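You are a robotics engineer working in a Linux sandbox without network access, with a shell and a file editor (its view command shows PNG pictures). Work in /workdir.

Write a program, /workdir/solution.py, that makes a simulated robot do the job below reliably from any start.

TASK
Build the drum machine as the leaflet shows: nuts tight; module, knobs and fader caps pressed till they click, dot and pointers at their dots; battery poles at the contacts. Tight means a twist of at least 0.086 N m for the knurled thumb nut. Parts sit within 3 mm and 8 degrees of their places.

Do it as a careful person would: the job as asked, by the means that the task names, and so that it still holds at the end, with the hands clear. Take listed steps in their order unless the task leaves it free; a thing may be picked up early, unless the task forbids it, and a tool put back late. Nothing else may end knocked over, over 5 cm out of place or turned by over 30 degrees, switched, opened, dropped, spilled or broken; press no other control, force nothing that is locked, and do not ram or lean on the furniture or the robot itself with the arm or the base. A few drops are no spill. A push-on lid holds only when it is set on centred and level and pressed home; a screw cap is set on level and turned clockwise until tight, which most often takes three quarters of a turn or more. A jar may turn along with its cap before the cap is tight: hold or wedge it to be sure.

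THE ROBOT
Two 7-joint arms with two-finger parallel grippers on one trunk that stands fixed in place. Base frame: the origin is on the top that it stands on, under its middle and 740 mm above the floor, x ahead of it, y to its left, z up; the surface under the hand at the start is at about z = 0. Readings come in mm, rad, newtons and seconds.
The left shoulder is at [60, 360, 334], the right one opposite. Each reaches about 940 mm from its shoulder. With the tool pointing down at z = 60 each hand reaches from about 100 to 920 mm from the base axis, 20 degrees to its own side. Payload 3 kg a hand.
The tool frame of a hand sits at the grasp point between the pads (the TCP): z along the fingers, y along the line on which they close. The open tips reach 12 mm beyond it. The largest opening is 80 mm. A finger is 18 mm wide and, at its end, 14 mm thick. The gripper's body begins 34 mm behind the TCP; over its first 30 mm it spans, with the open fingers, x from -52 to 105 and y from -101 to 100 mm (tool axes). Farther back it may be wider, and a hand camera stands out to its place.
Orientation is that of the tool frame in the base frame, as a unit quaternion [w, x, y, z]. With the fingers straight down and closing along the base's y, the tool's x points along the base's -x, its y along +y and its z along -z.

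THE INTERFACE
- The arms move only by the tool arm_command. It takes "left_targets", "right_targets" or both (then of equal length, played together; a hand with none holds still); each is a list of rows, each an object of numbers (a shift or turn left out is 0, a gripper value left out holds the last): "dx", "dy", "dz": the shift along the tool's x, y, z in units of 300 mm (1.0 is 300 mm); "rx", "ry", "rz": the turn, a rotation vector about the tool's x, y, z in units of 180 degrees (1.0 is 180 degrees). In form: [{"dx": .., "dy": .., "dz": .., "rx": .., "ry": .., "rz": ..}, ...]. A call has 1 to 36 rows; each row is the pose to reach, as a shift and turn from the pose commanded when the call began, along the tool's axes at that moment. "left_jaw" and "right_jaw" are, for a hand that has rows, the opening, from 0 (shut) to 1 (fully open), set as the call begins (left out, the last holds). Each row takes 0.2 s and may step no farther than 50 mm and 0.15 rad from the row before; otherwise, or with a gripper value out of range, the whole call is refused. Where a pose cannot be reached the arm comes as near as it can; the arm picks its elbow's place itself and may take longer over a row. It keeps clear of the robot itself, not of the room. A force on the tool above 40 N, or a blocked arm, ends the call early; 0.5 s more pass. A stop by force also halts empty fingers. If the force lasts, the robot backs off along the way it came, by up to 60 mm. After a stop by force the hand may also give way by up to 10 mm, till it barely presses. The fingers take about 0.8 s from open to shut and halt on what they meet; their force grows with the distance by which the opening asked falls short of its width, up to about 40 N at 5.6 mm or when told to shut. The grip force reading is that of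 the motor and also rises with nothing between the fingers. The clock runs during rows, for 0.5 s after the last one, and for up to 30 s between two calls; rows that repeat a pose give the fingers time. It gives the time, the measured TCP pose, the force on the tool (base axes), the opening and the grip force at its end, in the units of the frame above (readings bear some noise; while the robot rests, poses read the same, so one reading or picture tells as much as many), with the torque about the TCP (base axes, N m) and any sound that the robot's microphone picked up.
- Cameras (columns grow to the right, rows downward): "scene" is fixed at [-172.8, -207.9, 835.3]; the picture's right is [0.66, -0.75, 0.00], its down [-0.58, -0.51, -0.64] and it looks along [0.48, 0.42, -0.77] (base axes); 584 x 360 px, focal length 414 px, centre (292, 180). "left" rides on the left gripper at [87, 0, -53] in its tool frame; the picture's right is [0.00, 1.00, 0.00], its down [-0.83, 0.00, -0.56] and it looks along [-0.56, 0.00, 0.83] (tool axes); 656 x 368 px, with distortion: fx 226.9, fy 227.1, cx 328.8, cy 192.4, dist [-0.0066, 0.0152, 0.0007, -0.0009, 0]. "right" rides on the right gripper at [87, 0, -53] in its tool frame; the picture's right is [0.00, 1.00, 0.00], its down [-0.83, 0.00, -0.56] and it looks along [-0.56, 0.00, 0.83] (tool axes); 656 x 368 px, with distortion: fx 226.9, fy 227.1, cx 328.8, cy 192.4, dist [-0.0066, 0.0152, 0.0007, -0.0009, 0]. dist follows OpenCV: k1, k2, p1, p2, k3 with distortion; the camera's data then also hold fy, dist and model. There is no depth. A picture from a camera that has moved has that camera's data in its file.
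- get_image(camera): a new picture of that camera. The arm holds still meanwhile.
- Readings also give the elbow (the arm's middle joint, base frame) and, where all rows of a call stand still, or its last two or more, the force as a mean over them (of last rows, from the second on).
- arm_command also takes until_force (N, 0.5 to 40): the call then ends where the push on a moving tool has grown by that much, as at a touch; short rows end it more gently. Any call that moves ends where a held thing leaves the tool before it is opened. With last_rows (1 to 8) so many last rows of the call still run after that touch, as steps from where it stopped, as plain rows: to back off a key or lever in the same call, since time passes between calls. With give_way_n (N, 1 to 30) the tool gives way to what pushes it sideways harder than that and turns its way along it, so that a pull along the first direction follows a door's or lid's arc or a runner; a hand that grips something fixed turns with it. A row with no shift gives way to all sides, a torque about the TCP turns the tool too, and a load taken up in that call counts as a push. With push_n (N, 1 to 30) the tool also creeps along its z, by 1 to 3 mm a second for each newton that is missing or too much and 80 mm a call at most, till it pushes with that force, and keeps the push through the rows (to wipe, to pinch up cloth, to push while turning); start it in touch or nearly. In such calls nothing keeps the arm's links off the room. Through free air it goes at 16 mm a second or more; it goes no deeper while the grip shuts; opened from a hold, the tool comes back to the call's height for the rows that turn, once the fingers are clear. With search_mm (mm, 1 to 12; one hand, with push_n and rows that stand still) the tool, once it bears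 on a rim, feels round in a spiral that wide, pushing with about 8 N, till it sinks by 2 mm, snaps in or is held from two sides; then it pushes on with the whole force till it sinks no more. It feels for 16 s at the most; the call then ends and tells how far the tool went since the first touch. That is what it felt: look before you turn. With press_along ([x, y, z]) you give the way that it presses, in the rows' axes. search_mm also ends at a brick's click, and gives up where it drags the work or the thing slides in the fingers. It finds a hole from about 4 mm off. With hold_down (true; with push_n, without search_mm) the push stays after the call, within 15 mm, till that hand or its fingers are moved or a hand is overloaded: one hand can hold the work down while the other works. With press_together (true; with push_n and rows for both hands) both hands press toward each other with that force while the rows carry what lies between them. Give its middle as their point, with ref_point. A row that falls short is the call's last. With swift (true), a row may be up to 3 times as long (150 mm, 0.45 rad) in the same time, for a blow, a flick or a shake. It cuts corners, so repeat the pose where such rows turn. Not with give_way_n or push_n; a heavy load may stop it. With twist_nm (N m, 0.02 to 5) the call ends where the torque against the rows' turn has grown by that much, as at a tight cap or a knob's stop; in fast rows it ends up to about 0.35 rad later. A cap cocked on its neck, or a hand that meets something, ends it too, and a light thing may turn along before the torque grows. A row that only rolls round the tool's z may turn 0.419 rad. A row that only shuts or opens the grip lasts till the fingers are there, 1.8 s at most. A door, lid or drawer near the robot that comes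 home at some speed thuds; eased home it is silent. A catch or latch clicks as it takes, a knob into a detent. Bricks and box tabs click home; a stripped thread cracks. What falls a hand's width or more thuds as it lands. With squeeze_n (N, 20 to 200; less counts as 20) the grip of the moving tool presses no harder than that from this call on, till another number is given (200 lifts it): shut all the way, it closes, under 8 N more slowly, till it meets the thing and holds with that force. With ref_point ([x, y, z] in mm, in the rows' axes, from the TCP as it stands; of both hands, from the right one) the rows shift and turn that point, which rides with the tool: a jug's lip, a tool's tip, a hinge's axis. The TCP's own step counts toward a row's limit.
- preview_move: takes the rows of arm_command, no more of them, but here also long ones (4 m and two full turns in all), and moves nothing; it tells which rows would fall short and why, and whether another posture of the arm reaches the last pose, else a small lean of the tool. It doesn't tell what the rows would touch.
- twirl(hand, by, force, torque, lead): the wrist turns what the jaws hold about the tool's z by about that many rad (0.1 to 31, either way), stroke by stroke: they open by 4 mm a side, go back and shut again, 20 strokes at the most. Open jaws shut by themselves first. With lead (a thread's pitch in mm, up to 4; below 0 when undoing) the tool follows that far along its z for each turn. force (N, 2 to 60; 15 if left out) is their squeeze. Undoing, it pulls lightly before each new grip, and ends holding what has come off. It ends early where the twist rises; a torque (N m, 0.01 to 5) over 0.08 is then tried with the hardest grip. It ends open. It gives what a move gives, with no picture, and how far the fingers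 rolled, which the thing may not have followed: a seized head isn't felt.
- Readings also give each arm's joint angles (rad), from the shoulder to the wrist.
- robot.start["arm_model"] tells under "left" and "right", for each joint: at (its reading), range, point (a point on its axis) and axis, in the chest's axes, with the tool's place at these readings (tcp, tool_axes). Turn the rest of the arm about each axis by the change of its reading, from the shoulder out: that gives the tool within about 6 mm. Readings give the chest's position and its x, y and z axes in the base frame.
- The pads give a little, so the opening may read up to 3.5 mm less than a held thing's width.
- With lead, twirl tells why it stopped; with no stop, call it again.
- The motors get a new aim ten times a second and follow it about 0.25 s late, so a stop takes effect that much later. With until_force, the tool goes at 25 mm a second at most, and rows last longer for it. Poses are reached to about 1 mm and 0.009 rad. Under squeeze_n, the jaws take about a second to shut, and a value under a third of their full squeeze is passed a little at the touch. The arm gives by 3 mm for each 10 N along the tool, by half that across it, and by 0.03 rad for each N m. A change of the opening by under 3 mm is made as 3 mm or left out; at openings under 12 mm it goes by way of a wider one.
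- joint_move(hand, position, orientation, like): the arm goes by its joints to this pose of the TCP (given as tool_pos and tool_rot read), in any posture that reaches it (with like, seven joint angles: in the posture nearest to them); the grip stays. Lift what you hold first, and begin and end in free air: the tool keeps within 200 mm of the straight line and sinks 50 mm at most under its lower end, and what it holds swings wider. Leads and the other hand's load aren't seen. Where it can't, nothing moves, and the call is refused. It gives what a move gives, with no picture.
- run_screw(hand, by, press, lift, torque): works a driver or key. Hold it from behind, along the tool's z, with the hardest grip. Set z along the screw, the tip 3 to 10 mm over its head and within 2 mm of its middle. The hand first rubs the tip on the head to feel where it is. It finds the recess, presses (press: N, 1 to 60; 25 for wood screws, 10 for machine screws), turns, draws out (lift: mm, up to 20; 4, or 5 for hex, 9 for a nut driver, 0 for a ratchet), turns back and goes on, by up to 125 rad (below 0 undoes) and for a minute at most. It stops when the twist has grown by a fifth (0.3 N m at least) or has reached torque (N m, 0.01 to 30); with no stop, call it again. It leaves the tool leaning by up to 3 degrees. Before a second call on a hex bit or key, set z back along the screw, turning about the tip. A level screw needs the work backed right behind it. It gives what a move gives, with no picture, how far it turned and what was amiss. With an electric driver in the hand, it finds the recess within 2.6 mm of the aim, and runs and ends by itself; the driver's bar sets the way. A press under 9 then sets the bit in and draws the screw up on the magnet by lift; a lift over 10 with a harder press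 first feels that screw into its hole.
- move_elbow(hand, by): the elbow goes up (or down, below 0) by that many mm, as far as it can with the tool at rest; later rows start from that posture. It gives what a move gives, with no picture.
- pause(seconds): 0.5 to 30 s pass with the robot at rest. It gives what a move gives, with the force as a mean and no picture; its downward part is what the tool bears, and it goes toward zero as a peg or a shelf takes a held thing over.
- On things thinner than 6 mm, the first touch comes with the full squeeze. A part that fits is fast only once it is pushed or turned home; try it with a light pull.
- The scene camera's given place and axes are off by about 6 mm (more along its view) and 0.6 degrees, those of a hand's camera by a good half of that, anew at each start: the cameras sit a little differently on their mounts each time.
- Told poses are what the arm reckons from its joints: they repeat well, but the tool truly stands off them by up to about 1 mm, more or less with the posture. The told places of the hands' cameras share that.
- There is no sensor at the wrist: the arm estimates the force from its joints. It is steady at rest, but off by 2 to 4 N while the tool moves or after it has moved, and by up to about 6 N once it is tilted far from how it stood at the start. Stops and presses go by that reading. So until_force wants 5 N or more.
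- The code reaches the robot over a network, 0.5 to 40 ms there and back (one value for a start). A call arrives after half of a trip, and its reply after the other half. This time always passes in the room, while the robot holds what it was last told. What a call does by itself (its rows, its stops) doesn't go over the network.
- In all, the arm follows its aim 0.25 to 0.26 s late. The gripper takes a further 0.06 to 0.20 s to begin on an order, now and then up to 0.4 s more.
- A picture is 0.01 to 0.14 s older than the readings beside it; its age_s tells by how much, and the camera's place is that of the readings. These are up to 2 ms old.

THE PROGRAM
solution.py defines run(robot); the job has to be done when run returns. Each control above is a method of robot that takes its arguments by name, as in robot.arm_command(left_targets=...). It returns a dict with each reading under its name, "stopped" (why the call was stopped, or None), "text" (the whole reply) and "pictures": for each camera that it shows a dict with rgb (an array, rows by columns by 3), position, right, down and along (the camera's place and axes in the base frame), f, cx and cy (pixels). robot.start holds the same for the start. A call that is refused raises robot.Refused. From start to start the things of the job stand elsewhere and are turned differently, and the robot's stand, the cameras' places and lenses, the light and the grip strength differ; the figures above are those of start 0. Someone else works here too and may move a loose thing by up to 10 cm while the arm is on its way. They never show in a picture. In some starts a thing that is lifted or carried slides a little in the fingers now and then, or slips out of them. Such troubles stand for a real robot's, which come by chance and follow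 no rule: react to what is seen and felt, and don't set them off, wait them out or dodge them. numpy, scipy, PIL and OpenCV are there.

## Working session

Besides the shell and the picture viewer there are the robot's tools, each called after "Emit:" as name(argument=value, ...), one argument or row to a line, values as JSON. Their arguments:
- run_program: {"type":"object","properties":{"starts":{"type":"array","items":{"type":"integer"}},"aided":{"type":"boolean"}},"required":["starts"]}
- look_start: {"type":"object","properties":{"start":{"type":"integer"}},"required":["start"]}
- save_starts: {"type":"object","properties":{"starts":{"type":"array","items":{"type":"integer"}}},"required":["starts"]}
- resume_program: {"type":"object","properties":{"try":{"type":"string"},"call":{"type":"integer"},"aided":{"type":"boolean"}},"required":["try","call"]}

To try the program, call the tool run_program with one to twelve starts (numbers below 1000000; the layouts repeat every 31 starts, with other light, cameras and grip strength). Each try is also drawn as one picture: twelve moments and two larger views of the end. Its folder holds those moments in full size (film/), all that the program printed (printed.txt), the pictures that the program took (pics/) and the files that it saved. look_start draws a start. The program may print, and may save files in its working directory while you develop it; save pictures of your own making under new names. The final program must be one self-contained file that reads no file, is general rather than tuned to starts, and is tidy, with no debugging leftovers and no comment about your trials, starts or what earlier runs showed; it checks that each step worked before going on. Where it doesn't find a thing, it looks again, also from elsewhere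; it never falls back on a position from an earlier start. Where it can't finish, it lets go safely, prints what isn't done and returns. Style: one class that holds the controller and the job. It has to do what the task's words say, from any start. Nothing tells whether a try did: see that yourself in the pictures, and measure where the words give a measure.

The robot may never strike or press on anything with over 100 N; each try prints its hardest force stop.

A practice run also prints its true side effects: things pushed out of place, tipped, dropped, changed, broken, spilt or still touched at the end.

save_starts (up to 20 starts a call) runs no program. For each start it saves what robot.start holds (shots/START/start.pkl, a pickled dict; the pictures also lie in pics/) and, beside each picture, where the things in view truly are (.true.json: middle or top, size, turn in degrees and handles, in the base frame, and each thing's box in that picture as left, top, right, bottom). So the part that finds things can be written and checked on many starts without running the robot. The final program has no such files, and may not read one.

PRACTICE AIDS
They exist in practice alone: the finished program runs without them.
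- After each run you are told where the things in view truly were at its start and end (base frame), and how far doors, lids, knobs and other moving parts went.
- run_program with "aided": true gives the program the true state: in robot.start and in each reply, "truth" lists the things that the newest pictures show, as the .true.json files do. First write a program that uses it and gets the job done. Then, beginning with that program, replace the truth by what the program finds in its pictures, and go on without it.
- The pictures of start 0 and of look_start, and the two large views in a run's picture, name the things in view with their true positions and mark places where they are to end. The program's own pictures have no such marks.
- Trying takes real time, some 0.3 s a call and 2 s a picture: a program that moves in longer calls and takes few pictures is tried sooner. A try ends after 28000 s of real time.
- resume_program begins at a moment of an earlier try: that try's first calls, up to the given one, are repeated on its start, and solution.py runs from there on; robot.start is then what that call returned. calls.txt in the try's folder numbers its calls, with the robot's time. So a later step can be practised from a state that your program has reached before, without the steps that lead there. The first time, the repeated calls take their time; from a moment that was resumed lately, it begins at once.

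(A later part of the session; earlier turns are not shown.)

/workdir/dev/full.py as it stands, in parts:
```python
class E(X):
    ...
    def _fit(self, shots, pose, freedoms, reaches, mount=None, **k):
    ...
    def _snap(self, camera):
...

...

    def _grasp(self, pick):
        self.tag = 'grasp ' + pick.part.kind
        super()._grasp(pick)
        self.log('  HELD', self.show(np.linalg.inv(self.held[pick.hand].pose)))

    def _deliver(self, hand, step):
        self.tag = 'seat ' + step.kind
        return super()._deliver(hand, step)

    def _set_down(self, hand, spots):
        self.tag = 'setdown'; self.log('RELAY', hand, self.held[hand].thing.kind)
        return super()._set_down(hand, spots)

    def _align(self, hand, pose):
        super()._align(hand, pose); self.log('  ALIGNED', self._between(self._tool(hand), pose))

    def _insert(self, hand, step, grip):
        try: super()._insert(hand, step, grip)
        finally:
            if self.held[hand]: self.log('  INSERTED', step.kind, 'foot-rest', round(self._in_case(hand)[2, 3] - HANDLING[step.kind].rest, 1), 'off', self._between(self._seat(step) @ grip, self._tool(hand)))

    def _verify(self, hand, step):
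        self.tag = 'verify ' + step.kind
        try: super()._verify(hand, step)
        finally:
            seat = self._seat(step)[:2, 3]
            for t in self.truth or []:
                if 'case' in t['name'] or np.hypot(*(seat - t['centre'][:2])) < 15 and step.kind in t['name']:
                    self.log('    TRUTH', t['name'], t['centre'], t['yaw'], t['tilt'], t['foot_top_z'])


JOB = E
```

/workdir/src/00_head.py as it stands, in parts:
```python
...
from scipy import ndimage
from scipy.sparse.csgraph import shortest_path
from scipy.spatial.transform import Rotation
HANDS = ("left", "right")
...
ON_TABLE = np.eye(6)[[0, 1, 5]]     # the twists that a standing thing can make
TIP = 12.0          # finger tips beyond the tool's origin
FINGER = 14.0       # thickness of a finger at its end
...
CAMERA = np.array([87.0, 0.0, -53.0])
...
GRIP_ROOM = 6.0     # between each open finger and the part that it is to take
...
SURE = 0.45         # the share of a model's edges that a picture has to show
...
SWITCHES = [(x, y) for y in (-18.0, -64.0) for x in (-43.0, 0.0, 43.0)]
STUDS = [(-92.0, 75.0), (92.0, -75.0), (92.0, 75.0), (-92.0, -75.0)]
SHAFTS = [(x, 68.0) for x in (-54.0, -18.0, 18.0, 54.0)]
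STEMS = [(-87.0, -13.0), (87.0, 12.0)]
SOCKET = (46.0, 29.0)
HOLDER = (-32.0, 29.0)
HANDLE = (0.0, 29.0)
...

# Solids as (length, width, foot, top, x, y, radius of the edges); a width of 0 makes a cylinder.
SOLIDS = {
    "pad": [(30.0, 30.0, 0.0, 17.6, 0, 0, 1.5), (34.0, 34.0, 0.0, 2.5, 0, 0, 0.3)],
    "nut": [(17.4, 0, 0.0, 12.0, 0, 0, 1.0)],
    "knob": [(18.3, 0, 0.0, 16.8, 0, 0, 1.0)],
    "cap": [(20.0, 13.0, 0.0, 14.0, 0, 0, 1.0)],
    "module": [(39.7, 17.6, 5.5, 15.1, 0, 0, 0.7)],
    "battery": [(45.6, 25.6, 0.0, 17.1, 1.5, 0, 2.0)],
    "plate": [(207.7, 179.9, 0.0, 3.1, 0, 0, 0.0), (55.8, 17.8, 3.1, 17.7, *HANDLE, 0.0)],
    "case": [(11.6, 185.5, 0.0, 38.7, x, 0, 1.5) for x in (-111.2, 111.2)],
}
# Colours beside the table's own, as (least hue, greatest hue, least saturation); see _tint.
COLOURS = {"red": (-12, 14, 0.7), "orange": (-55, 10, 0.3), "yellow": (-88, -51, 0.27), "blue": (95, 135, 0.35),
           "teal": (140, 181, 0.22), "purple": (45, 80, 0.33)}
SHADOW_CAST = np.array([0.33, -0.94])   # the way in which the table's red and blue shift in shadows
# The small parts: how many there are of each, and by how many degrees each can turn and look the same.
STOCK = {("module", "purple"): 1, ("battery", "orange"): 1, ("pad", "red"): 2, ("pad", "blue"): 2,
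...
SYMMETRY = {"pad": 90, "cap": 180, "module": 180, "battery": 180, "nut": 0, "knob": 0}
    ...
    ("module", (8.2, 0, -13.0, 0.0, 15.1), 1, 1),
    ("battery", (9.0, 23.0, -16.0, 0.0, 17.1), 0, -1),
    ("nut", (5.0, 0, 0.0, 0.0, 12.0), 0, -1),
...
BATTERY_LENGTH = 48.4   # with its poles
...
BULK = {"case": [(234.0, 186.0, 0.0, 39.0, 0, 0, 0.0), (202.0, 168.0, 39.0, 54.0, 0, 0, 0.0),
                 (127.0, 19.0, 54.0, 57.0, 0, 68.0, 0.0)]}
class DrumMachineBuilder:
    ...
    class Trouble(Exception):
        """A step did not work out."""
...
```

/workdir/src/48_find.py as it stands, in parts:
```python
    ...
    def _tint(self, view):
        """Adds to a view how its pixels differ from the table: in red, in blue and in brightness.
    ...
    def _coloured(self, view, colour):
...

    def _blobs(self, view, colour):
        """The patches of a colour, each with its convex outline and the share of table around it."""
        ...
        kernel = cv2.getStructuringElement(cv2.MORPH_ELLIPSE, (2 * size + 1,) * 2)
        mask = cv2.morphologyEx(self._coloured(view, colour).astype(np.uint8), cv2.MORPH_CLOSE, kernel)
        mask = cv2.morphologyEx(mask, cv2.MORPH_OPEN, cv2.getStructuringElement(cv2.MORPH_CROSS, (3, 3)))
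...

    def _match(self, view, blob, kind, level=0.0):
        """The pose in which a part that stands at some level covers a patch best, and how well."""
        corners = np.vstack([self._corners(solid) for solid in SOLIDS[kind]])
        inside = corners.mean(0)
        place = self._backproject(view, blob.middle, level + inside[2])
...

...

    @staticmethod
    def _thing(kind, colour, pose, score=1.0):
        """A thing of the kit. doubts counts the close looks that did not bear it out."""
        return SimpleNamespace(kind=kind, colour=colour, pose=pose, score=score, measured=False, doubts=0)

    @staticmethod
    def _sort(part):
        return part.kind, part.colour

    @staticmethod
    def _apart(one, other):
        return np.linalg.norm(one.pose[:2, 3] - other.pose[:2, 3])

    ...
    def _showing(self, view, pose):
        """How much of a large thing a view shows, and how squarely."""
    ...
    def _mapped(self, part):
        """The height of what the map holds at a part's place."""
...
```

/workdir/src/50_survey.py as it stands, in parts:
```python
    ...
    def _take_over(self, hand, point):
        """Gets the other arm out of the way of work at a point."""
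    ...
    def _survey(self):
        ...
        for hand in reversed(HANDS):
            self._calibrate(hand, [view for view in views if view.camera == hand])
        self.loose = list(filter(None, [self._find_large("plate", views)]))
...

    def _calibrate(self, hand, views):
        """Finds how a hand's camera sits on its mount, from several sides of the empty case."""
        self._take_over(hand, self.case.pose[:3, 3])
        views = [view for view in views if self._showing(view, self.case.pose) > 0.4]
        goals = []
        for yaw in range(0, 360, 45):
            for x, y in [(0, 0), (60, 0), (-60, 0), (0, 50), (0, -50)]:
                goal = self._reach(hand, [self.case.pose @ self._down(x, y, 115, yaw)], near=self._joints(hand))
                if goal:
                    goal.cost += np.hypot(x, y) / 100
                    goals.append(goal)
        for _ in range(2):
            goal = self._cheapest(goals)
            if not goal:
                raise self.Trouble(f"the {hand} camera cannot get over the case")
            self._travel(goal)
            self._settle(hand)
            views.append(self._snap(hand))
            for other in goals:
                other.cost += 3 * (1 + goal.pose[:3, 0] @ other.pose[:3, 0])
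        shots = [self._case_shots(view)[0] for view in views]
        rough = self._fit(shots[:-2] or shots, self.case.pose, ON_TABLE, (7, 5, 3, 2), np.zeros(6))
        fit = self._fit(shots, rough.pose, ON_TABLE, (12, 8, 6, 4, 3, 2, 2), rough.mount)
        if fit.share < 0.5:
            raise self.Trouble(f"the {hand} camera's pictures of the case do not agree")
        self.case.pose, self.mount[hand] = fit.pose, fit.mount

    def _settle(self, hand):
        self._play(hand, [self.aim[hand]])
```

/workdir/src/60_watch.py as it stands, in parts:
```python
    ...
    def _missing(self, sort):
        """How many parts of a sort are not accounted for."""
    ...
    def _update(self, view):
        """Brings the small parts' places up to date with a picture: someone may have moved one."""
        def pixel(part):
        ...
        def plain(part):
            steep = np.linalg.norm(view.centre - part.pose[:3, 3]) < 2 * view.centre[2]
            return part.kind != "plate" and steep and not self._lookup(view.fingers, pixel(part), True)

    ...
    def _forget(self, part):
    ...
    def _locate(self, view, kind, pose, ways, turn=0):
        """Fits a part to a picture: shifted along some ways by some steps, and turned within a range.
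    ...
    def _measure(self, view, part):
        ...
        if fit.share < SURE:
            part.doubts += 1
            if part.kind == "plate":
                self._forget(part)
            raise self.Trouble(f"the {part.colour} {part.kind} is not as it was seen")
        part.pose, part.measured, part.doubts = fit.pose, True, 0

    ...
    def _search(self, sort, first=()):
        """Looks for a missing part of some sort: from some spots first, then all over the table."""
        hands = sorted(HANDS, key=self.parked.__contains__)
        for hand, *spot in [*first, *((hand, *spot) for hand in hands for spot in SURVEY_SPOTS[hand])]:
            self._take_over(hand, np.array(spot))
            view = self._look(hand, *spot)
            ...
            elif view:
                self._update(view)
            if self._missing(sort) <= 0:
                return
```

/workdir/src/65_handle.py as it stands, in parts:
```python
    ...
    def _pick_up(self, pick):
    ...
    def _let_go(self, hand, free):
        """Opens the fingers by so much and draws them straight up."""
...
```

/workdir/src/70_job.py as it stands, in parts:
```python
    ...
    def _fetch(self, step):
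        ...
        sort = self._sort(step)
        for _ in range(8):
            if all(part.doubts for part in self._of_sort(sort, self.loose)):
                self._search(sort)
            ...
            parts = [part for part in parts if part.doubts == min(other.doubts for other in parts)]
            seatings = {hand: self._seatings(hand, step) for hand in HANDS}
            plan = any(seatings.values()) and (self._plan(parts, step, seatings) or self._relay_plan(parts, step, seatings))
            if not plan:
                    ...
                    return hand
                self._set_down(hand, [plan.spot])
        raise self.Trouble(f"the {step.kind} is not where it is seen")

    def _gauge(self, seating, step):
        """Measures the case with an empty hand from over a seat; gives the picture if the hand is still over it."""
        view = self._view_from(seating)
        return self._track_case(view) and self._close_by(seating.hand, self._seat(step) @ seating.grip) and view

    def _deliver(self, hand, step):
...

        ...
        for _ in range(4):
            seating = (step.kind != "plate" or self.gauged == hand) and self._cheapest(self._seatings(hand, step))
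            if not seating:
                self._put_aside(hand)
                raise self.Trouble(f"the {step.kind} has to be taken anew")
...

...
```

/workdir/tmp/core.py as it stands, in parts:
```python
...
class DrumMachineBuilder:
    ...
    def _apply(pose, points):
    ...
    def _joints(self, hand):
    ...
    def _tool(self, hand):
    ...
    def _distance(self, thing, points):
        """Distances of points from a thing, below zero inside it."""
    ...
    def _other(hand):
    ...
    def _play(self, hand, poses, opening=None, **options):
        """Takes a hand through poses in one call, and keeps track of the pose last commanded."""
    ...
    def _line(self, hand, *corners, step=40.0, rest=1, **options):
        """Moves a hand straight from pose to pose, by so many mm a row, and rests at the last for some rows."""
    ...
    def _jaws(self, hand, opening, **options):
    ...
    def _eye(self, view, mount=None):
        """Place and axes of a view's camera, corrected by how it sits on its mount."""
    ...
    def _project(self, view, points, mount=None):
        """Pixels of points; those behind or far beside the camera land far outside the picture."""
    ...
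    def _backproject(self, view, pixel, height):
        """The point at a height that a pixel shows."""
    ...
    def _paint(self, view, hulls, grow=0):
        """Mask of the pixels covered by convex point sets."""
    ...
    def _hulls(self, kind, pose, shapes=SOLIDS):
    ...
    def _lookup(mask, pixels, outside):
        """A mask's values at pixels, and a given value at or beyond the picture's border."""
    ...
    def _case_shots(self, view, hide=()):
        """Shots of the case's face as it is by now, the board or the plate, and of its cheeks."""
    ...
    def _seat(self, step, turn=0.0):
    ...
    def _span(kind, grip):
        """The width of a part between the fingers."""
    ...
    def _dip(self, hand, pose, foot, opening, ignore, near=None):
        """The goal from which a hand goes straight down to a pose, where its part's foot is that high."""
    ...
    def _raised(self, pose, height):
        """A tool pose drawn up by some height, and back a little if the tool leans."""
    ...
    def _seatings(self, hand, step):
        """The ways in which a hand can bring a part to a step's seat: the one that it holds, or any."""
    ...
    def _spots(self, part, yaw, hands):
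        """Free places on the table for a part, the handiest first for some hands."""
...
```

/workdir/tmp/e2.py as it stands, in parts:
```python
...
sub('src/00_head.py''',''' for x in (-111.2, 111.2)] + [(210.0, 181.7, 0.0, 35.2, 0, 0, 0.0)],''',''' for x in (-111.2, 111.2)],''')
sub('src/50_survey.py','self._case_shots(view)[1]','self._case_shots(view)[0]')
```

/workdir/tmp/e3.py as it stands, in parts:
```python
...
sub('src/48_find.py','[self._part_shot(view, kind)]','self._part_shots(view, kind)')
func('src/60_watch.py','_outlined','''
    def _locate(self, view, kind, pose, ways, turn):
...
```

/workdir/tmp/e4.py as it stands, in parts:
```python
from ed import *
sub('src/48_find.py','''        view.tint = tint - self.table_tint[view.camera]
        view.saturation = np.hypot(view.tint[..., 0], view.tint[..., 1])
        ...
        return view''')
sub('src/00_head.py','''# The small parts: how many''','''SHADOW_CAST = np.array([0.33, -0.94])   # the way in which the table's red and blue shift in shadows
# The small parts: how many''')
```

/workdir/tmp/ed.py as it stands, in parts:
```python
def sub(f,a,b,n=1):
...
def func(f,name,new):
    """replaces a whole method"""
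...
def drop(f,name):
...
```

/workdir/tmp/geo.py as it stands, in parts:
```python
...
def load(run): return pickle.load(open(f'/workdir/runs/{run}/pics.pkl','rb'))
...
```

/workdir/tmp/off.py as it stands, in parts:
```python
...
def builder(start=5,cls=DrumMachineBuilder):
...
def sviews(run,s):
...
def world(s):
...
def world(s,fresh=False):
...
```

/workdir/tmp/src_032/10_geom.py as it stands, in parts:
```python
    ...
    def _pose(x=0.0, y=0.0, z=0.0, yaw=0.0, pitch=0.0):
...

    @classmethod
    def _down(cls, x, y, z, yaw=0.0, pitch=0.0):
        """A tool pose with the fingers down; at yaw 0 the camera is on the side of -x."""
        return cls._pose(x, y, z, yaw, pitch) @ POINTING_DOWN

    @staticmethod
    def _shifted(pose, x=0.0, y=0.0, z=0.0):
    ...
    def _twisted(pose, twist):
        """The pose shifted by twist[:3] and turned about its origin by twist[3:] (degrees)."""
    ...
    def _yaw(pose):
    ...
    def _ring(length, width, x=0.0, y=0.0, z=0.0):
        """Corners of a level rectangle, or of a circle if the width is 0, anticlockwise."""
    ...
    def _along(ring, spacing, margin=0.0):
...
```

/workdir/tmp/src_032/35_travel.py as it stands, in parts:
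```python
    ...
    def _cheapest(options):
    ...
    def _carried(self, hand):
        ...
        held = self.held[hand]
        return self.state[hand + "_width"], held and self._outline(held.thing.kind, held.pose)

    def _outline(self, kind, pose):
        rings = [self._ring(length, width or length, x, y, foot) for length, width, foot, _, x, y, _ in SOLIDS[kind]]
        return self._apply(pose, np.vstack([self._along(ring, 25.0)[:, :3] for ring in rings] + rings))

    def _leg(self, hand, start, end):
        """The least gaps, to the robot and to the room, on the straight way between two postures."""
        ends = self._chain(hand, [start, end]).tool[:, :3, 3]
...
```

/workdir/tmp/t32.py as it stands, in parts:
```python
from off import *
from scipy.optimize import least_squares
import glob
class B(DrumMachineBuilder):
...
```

View /workdir/tmp/a.png

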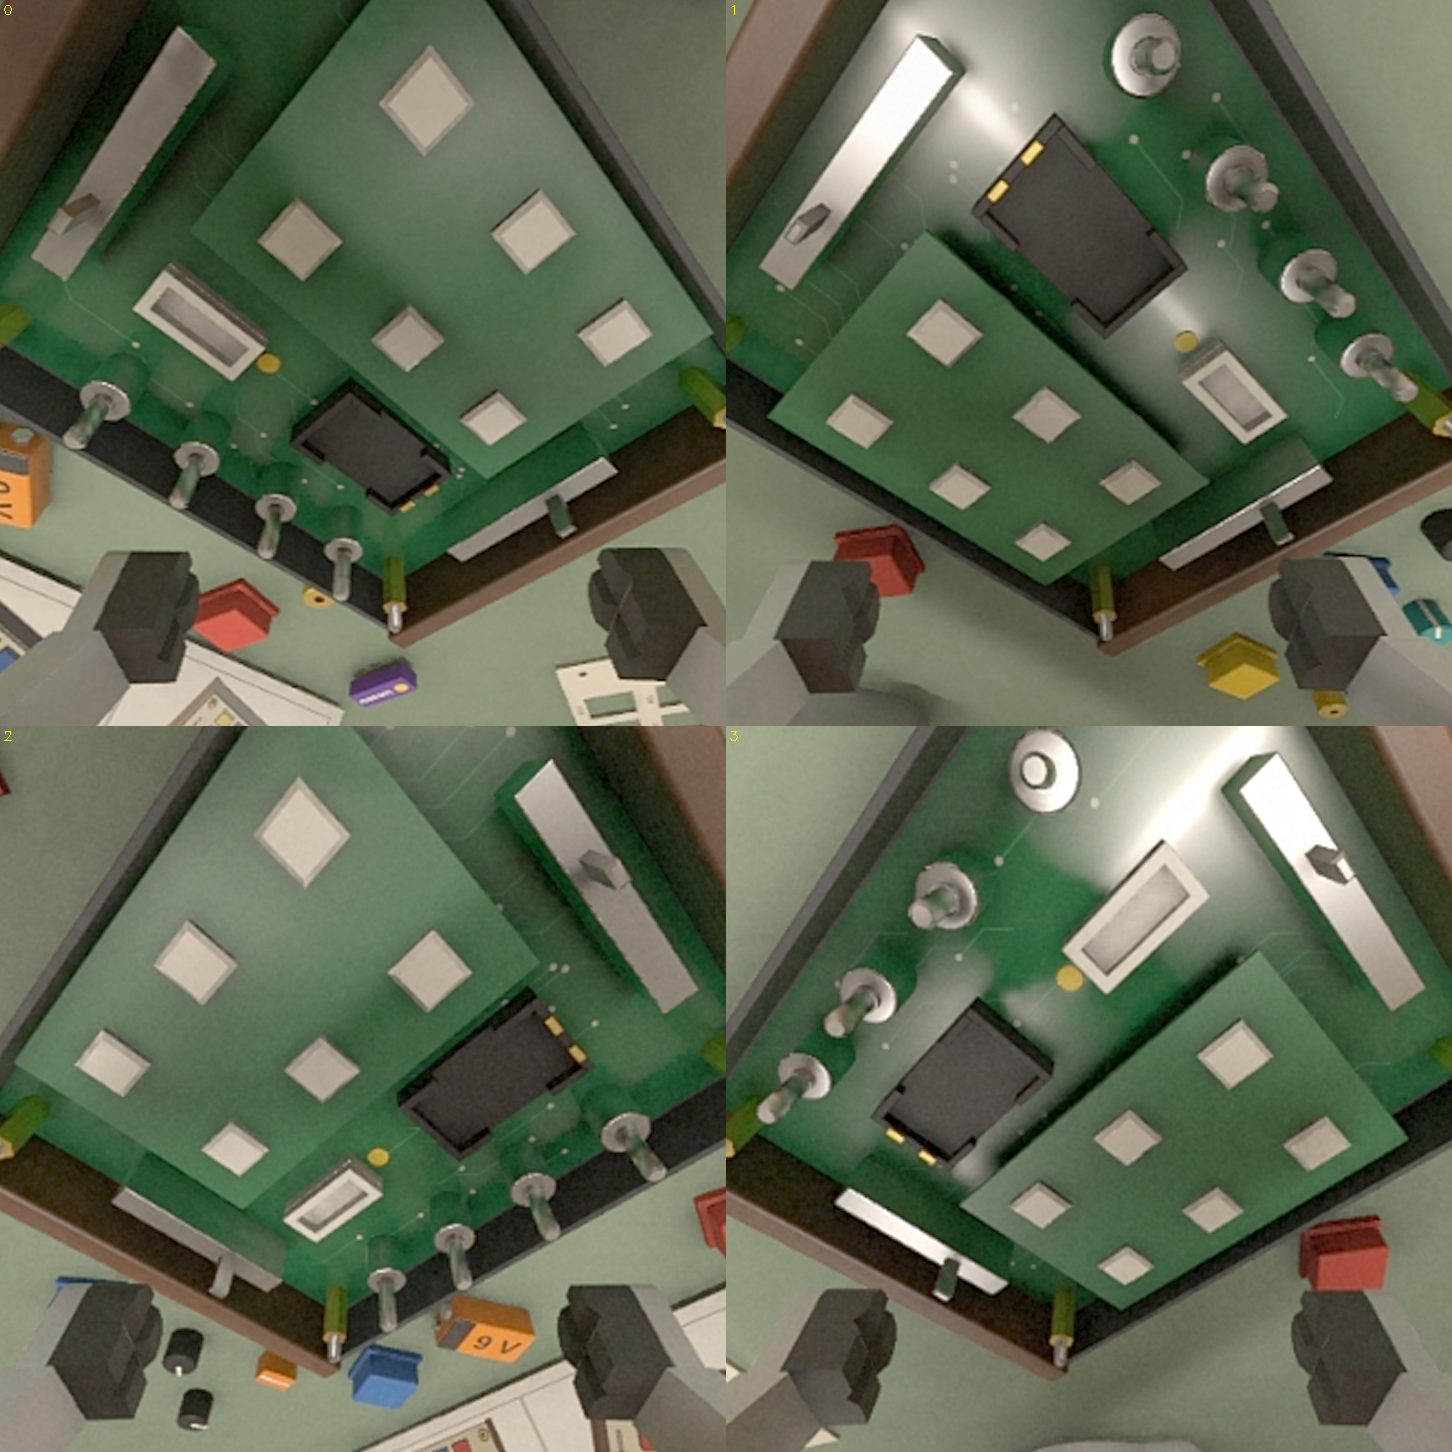

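```bash
cd /workdir/tmp && cat > t45.py <<'E'
from off import *
b=builder(14); V=sviews(33,14); w=pickle.load(open('/workdir/runs/033_start14/world.pkl','rb')); b.mount=w['mount']
C=w['case'].pose
def px(k,x,y): 
    v=V[12+k]; u=b._project(v,b._apply(C,[0,0,20])); return v,u-165+np.array([x-726*(k%2),y-726*(k//2)])/2.2
def tri(*obs):
    A=np.zeros((3,3)); r=np.zeros(3)
    for o in obs:
        v,p=px(*o); c=b._eye(v)[0]; d=b._backproject(v,p,0)-c; d/=np.linalg.norm(d); M=np.eye(3)-np.outer(d,d); A+=M; r+=M@c
    return b._apply(np.linalg.inv(C),np.linalg.solve(A,r))
print('sub +x far',tri((0,192,232),(1,1208,483),(2,243,1207),(3,1257,951)))
print('sub -x far',tri((0,488,478),(1,930,232),(2,540,962),(3,962,1205)))
print('sub -x near',tri((0,712,335),(1,768,413),(3,1123,1311)))
print('holder -x far',tri((0,392,513),(1,1057,115),(2,594,1065),(3,872,1115)))
print('holder +x far',tri((0,292,440),(1,1187,268),(2,460,1160),(3,977,997)))
print('holder +x near',tri((0,352,380),(1,1105,338),(2,399,1101),(3,1055,1070)))
for k,x,y in [(0,500,0),(0,725,318),(0,478,0),(1,1192,0),(1,1172,0),(2,196,728),(2,215,728)]:
    v,p=px(k,x,y); print(b._apply(np.linalg.inv(C),b._backproject(v,p,36)))
E
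python3 t45.py
```

```text
sub +x far [65.3   0.6  27.89]
sub -x far [-65.15   0.57  28.13]
sub -x near [-66.19 -87.13  27.68]
holder -x far [-59.41  44.34  21.24]
holder +x far [-3.53 44.53 19.99]
holder +x near [-3.65 10.9  18.03]
[ 47.02 -88.39  36.  ]
[-55.93 -90.59  36.  ]
[ 50.2  -85.23  36.  ]
[-54.8   77.71  36.  ]
[-57.68  74.86  36.  ]
[-42.91 -91.27  36.  ]
[-45.63 -88.58  36.  ]
```

```bash
cd /workdir/tmp && python3 - <<'E'
from ed import *
H='src/00_head.py'
sub(H,'from scipy.sparse.csgraph','from scipy.optimize import least_squares\nfrom scipy.sparse.csgraph')
sub(H,'HOLDER = (-32.0, 29.0)','HOLDER = (-31.5, 29.0)')
sub(H,'"battery": [(45.6, 25.6, 0.0, 17.1, 1.5, 0, 2.0)]','"battery": [(45.6, 25.6, 0.0, 17.1, 2.6, 0, 2.0)]')
sub(H,'("battery", (9.0, 23.0, -16.0, 0.0, 17.1), 0, -1)','("battery", (9.0, 23.0, -14.9, 0.0, 17.1), 0, -1)')
sub(H,'''    "case": [(11.6, 185.5, 0.0, 38.7, x, 0, 1.5) for x in (-111.2, 111.2)],
}''','''    "case": [(11.6, 185.5, 0.0, 38.7, x, 0, 1.5) for x in (-111.2, 111.2)],
    "works": [(length, width, 0.0, top, x, y, 0.0) for length, width, top, places in [
        (234, 186, 13, [(0, 0)]), (12, 186, 39, [(-111, 0), (111, 0)]), (234, 6, 36, [(0, -90), (0, 90)]),
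        (131, 88, 28, [(0, -43.5)]), (16, 16, 31, SWITCHES), (56, 33, 25, [HOLDER]), (38, 18, 22, [SOCKET]),
        (10, 72, 33, [(-87, 0), (87, 0)]), (3, 6, 49, STEMS), (15, 0, 31, SHAFTS), (6, 0, 52, SHAFTS),
        (7, 0, 47, STUDS)] for x, y in places],
}''')
sub(H,'''# Solids as (length, width, foot, top, x, y, radius of the edges); a width of 0 makes a cylinder.
''','''# The tool's leans at which a fallen part is taken and set down again, and what each pair costs.
TIPPINGS = [(-28, 48, 0), (48, -28, 0), (-15, 48, 2), (0, 48, 5), (0, 0, 9)]

# Solids as (length, width, foot, top, x, y, radius of the edges); a width of 0 makes a cylinder.
# Of the case, only the cheeks are fitted to pictures; "works" is all of it, for the fingers.
''')
F='src/48_find.py'
func(F,'_thing','''
    @staticmethod
    def _thing(kind, colour, pose, score=1.0):
        """A thing of the kit.

        doubts counts the close looks that did not bear it out. It is astray if it does not stand
        upright on the table, and axis is what it was last tipped about.
        """
        return SimpleNamespace(kind=kind, colour=colour, pose=pose, score=score, measured=False, doubts=0,
                               astray=False, axis=np.zeros(3))
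''')
sub(F,'''    def _blobs(self, view, colour):''','''    def _blobs(self, view, colour, shown=True):''')
sub(F,'''mask = cv2.morphologyEx(self._coloured(view, colour).astype(np.uint8), cv2.MORPH_CLOSE, kernel)''','''mask = cv2.morphologyEx((self._coloured(view, colour) & shown).astype(np.uint8), cv2.MORPH_CLOSE, kernel)''')
sub(F,'''        corners = np.vstack([self._corners(solid) for solid in SOLIDS[kind]])
        inside''','''        corners = self._corners(*SOLIDS[kind])
        inside''')
func('src/10_geom.py','_corners','''
    @classmethod
    def _corners(cls, *solids):
        return np.vstack([cls._ring(length, width, x, y, z)
                          for length, width, foot, top, x, y, _ in solids for z in (foot, top)])
''')
func('src/35_travel.py','_outline','''
    def _outline(self, kind, pose):
        rings = [self._ring(length, width or length, x, y, z)
                 for length, width, foot, top, x, y, _ in SOLIDS[kind] for z in ((foot,) if kind == "plate" else (foot, top))]
        return self._apply(pose, np.vstack([self._along(ring, 25.0)[:, :3] for ring in rings] + rings))
''')
S='src/50_survey.py'
func(S,'_calibrate','''
    def _calibrate(self, hand, views):
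        """Finds how a hand's camera sits on its mount, from several sides of the empty case."""
        far = [self._case_shots(view)[0] for view in views if self._showing(view, self.case.pose) > 0.4]
        near = [self._case_shots(view)[0] for view in self._circle([hand], self.case.pose, 2)]
        rough = self._fit(far or near, self.case.pose, ON_TABLE, (7, 5, 3, 2), np.zeros(6))
        fit = self._fit(far + near, rough.pose, ON_TABLE, (12, 8, 6, 4, 3, 2, 2), rough.mount)
        if fit.share < 0.5:
            raise self.Trouble(f"the {hand} camera's pictures of the case do not agree")
        self.case.pose, self.mount[hand] = fit.pose, fit.mount

    def _circle(self, hands, pose, count):
        """Close pictures of a place on the table, from sides that lie far apart."""
        goals = []
        for hand, yaw, (x, y) in product(hands, range(0, 360, 45), [(0, 0), (60, 0), (-60, 0), (0, 50), (0, -50)]):
            goal = self._reach(hand, [pose @ self._down(x, y, 115, yaw)], near=self._joints(hand),
                               other_joints=self._rest_posture(self._other(hand), pose[:3, 3]))
            if goal:
                goal.cost += np.hypot(x, y) / 100 + 2 * (hand in self.parked)
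                goals.append(goal)
        if not goals:
            raise self.Trouble("no camera can get close enough")
        views = []
        for _ in range(count):
            goal = self._cheapest(goals)
            views.append(self._view_from(goal))
            for other in goals:
                other.cost += 1.5 * (1 + goal.pose[:3, 0] @ other.pose[:3, 0]) ** 2 + 2 * (other.hand != goal.hand)
        return views

    def _view_from(self, goal):
        """Takes a hand to a goal and gives its camera's picture from there, once it is at rest."""
        self._take_over(goal.hand, goal.pose[:3, 3])
        self._travel(goal)
        self._play(goal.hand, [self.aim[goal.hand]])
        return self._snap(goal.hand)
''')
drop(S,'_settle')
Hn='src/65_handle.py'
drop(Hn,'_view_from')
func(Hn,'_grasp','''
    def _grasp(self, pick):
        """Shuts a hand on the part under it, and finds how that sits in the fingers."""
        hand, part = pick.hand, pick.part
        grip = part.pose @ pick.grip
        sight = part.pose[:3, 3] - self._apply(self.aim[hand], CAMERA)
        self._line(hand, self._raised(grip, self.aim[hand][2, 3] - grip[2, 3] - 8), grip,
                   opening=pick.opening, until_force=12)
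        part.measured = False
        self._expect_at(hand, grip)
        width = self._jaws(hand, 0, squeeze_n=200)
        if part.astray:
            gripped, pose = width > 7, part.pose
        else:
            askew = pick.yaw - 90 * round(pick.yaw / 90)
            pose = part.pose @ self._pose(yaw=askew * bool(SYMMETRY.get(part.kind)))
            gripped = abs(width + 0.7 - self._span(part.kind, np.linalg.inv(pose) @ grip)) < 2.5
        if not gripped:
            raise self.Trouble(f"the fingers did not shut on the {part.kind}")
        part.pose = pose if part.astray else self._centred(self._snap(hand), part.kind, pose, sight)
        self._forget(part)
        self.held[hand] = SimpleNamespace(thing=part, pose=np.linalg.inv(self._tool(hand)) @ part.pose, width=width)

    def _centred(self, view, kind, pose, sight):
        """The pose of a part that the fingers have shut on, given the line of sight on which it was seen before."""
        across = view.tool[:3, 1]
        middle = self._apply(pose, (*HANDLE, 0) if kind == "plate" else (0, 0, 0))
        pose = self._shifted(pose, *(across * (across @ (view.tool[:3, 3] - middle))))
        ways = [(sight / np.linalg.norm(sight), np.arange(-2.5, 3, 0.5)), (across, (-0.5, 0, 0.5))]
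        fit = self._locate(view, kind, pose, ways, 64 * (kind == "knob"))
        return fit.pose if fit.share > SURE else pose
''')
func(Hn,'_set_down','''
    def _set_down(self, hand, spots):
        """Sets what a hand holds on the table, in the handiest of some poses."""
        held = self.held[hand]
        poses = [spot @ np.linalg.inv(held.pose) for spot in spots]
        goals = [(self._dip(hand, pose, 0.0, held.width + 10, (), self._joints(hand)), pose) for pose in poses]
        for goal, pose in sorted((pair for pair in goals if pair[0]), key=lambda pair: pair[0].cost):
            self._update(self._view_from(goal))
            if self._dip(hand, pose, 0.0, held.width + 10, ()):
                self._line(hand, self._raised(pose, 10), until_force=12, rest=0)
                self._expect_at(hand, self._raised(pose, 10))
                self._line(hand, self._raised(pose, -1), step=2.5, until_force=8)
                held.thing.pose = self._tool(hand) @ held.pose
                held.thing.pose, held.thing.astray = self._standing(held.thing), False
                self.loose.append(held.thing)
                return self._let_go(hand, 8.0)
        raise self.Trouble(f"there is no room to set the {held.thing.kind} down")
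''')
func(Hn,'_put_aside','''
    def _put_aside(self, hand, lean=None):
        """Sets what a hand holds down at a free place, with the tool leaning as it does or as given."""
        held, tool = self.held[hand], self._tool(hand)
        lean = np.degrees(np.arcsin(tool[2, 0])) if lean is None else lean
        spots = []
        for turn in range(0, 360, 45):
            pose = self._down(0, 0, 0, self._yaw(tool) + turn, lean)
            lying = pose @ held.pose
            lowest = min(self._apply(lying, self._corners(*SOLIDS[held.thing.kind]))[:, 2].min(),
                         self._apply(pose, self._finger_points(0, 0))[:, 2].min() - 2.5)
            spots += [self._shifted(lying, *(spot[:2, 3] - lying[:2, 3]), -lowest)
                      for spot in self._spots(held.thing, self._yaw(lying), [hand])]
        self._set_down(hand, spots)
''')
W='src/60_watch.py'
sub(W,'''            return part.kind != "plate" and steep and not self._lookup(view.fingers, pixel(part), True)''','''            return part.kind != "plate" and not part.astray and steep and not self._lookup(view.fingers, pixel(part), True)''')
sub(W,'''            part.doubts += 1
            if part.kind == "plate":
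                self._forget(part)
''','''            part.astray = True
            if part.kind == "plate":
                self._forget(part)
''')
sub(W,'''        hands = sorted(HANDS, key=self.parked.__contains__)
''','''        hands = sorted(HANDS, key=self.parked.__contains__)
        examined = []
''')
sub(W,'''                self._update(view)
            if self._missing(sort) <= 0:''','''                self._update(view)
                for part in self._suspects(view, sort):
                    if self._missing(sort) > 0 and all(self._apart(part, other) > 25 for other in examined):
                        examined.append(part)
                        self.loose += [part] * self._examine(part)
            if self._missing(sort) <= 0:''')
J='src/70_job.py'
sub(J,'''        for _ in range(8):
            if all(part.doubts''','''        for _ in range(16):
            if all(part.doubts''')
sub(J,'''            seatings = {hand: self._seatings(hand, step) for hand in HANDS}
''','''            strays = [part for part in parts if part.astray]
            if strays:
                self._right(strays[0])
                continue
            seatings = {hand: self._seatings(hand, step) for hand in HANDS}
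''')
sub(J,'''            seating = (step.kind != "plate" or self.gauged == hand) and self._cheapest(self._seatings(hand, step))
''','''            ready = self.gauged == hand if step.kind == "plate" else not held.thing.astray
            seating = ready and self._cheapest(self._seatings(hand, step))
''')
E
cd /workdir && cat > src/68_stray.py <<'E'

    # ------------------------------------------------------------------ parts that have fallen

    def _middle(self, part):
        _, _, foot, top, x, y, _ = SOLIDS[part.kind][0]
        return self._apply(part.pose, (x, y, (foot + top) / 2))

    def _standing(self, part):
        """The pose that a part would have if it stood upright on the table where it is."""
        pose = self._pose(*self._middle(part)[:2], 0.0, np.degrees(np.arctan2(*part.pose[1::-1, 0])))
        return pose @ self._pose(-SOLIDS[part.kind][0][4])

    def _fitted(self):
        """The parts on the case that the plate does not cover."""
        covered = ("module", "battery") * any(step.kind == "plate" for step in self.done)
        return [self._thing(*self._sort(step), self._seat(step)) for step in self.done if step.kind not in covered]

    def _unexplained(self, view, colour, part=None):
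        """The patches of a colour that no known thing, other than a given part, accounts for."""
        known = [hull for other in self.loose + self._fitted() if other.colour == colour and other is not part
                 for hull in self._hulls(other.kind, other.pose)]
        return self._blobs(self._tint(view), colour, ~self._paint(view, known, grow=2))

    def _suspects(self, view, sort):
        """Where a view may show a part of some sort, on the table or on the case; the likeliest first."""
        case = self._paint(view, self._hulls("case", self.case.pose, BULK))
        matches = [self._match(view, blob, sort[0], 30.0 * self._lookup(case, blob.middle, False))
                   for blob in self._unexplained(view, sort[1])]
        parts = [self._thing(*sort, pose, cover) for cover, pose in matches if cover > 0.3]
        return sorted((part for part in parts if self._mapped(part) < 60), key=lambda part: -part.score)[:3]

    def _examine(self, part):
        """Fits a part that may lie anyhow to its outline from three sides; tells whether it is there."""
        middle = self._middle(part)
        ways = self._ring(2, 0)[:, :2].T
        outlines = []
        for view in self._circle(HANDS, self._pose(*middle[:2]), 3):
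            blobs = [blob for blob in self._unexplained(view, part.colour, part)
                     if np.linalg.norm(self._backproject(view, blob.middle, middle[2]) - middle) < 30]
            if blobs:
                outlines.append((view, (max(blobs, key=lambda blob: blob.area).hull @ ways).max(0) + 0.5))
        if len(outlines) < 2:
            return False
        inside = self._apply(np.linalg.inv(part.pose), middle)
        corners = self._corners(*SOLIDS[part.kind]) - inside

        def misses(twist, start):
            points = self._apply(self._twisted(start, twist), corners)
            return np.concatenate([(self._project(view, points) @ ways).max(0) - reach for view, reach in outlines])

        starts = [self._twisted(np.eye(4), np.r_[0, 0, 0, turn]) for turn in np.array([[0, 0, 0], [180, 0, 0], [90, 0, 0], [0, 90, 0]])]
        starts = [self._pose(*middle, yaw) @ start for start in starts for yaw in range(0, 360, 45)]
        fit, start = min(((least_squares(misses, np.zeros(6), loss="soft_l1", args=(start,), max_nfev=25), start)
                          for start in starts), key=lambda pair: pair[0].cost)
        if np.abs(fit.fun).mean() > 2.0:
            return False
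        part.pose = self._twisted(start, fit.x) @ self._pose(*-inside)
        part.astray |= self._aloft(part)
        if not part.astray:
            part.pose = self._standing(part)
        return True

    def _aloft(self, part):
        """Whether a part lies on something other than the table."""
        return self._distance(self.case, self._middle(part)) < 0 or self._middle(part)[2] > 27

    @staticmethod
    def _finger_points(span, opening):
        """Points, in the tool's frame, that fill the room which the fingers take to shut from an opening to a span."""
        return np.array([(x, side * y, z) for z, half, thick in ((TIP, 9, FINGER), (-5, 9, 15), (-22, 11, 27))
                         for x in np.linspace(-half, half, 5) for side in (-1, 1)
                         for y in np.linspace(span / 2, opening / 2 + thick, 7)])

    def _pinches(self, part):
        """The ways across a fallen part that lie about level, as (direction, span, whether to tip it about that)."""
        length, width, foot, top = SOLIDS[part.kind][0][:4]
        pose = part.pose
        if width:
            flat = [(pose[:3, 0], BATTERY_LENGTH if part.kind == "battery" else length, True),
                    (pose[:3, 1], width, width == length or abs(pose[2, 0]) > 0.7)]
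        else:
            level = np.degrees(np.arctan2(-pose[2, 0], pose[2, 1]))
            flat = [((pose @ self._pose(yaw=level + turn))[:3, 0], length, True) for turn in range(0, 180, 45)]
        return [pinch for pinch in flat + [(pose[:3, 2], top - foot, abs(pose[2, 0]) > 0.7 and width)]
                if abs(pinch[0][2]) < 0.6]

    def _reach_in(self, part, yaw, lean, span):
        """The deepest tool pose on a fallen part that leaves the fingers room, with the opening and a cost."""
        things = [self._thing("works", None, self.case.pose), *self._fitted()]
        corners = self._apply(part.pose, self._corners(SOLIDS[part.kind][0]))
        middle = self._middle(part)
        least = 3.5 - (corners[:, 2].max() - middle[2]) if SOLIDS[part.kind][0][1] else 0.0
        for depth, room in product(np.arange(3.0, least - 0.1, -1.5), (GRIP_ROOM, 3.0)):
            pose = self._down(*middle, yaw, lean) @ self._pose(z=depth - TIP)
            points = self._apply(pose, self._finger_points(span, span + 2 * room))
            if min(points[:, 2].min(), *(self._distance(thing, points).min() for thing in things)) > 1.2:
                return pose, span + 2 * room, (3 - depth) / 2 + (GRIP_ROOM - room) / 4
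        return None

    def _stray_picks(self, part):
        """The ways to take a fallen part: so as to tip it on over, or else just to move it to a free place."""
        aloft = self._aloft(part)
        picks = []
        for (way, span, tips), side, (lean, end, cost) in product(self._pinches(part), (1, -1), TIPPINGS):
            yaw = np.degrees(np.arctan2(-side * way[0], side * way[1]))
            found = (lean == end or tips and not aloft) and self._reach_in(part, yaw, lean, span)
            if found:
                pose, opening, shallow = found
                sense = np.sign(end - lean)
                cost += shallow + 5 * abs(way[2]) - 6 * sense * pose[:3, 1] @ part.axis
                for hand in HANDS:
                    pick = self._dip(hand, pose, max(0.0, pose[2, 3] - 30), opening, [part] + [self.case] * aloft,
                                     self._joints(hand))
                    if pick:
                        vars(pick).update(part=part, grip=np.linalg.inv(part.pose) @ pose, opening=opening,
                                          end=end, sense=sense, cost=pick.cost + cost)
                        picks.append(pick)
        return picks

    def _right(self, part):
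        """Takes a fallen part off the case, or tips it over on to its next side."""
        if not self._examine(part):
            part.astray, part.doubts = False, part.doubts + 1
            if self._aloft(part):
                self._forget(part)
            return
        pick = self._cheapest(self._stray_picks(part))
        if not pick:
            self.barred.clear()
            raise self.Trouble(f"neither hand can get hold of the fallen {part.kind}")
        self._view_from(pick)
        self._pick_up(pick)
        carried = np.linalg.inv(self.aim[pick.hand][:3, :3]) @ part.axis
        self._put_aside(pick.hand, pick.end)
        part.axis = self.aim[pick.hand][:3, :3] @ ([0, pick.sense, 0] if pick.sense else carried)
E
./build.sh; grep -n "_settle\|_corners(" src/*.py dev/full.py
```

```text
1901 solution.py
src/10_geom.py:54:    def _corners(cls, *solids):
src/40_vision.py:57:        return [self._apply(pose, self._corners(solid)) for solid in shapes[kind]]
src/48_find.py:57:        corners = self._corners(*SOLIDS[kind])
src/65_handle.py:103:            lowest = min(self._apply(lying, self._corners(*SOLIDS[held.thing.kind]))[:, 2].min(),
src/68_stray.py:45:        corners = self._corners(*SOLIDS[part.kind]) - inside
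src/68_stray.py:90:        corners = self._apply(part.pose, self._corners(SOLIDS[part.kind][0]))
```

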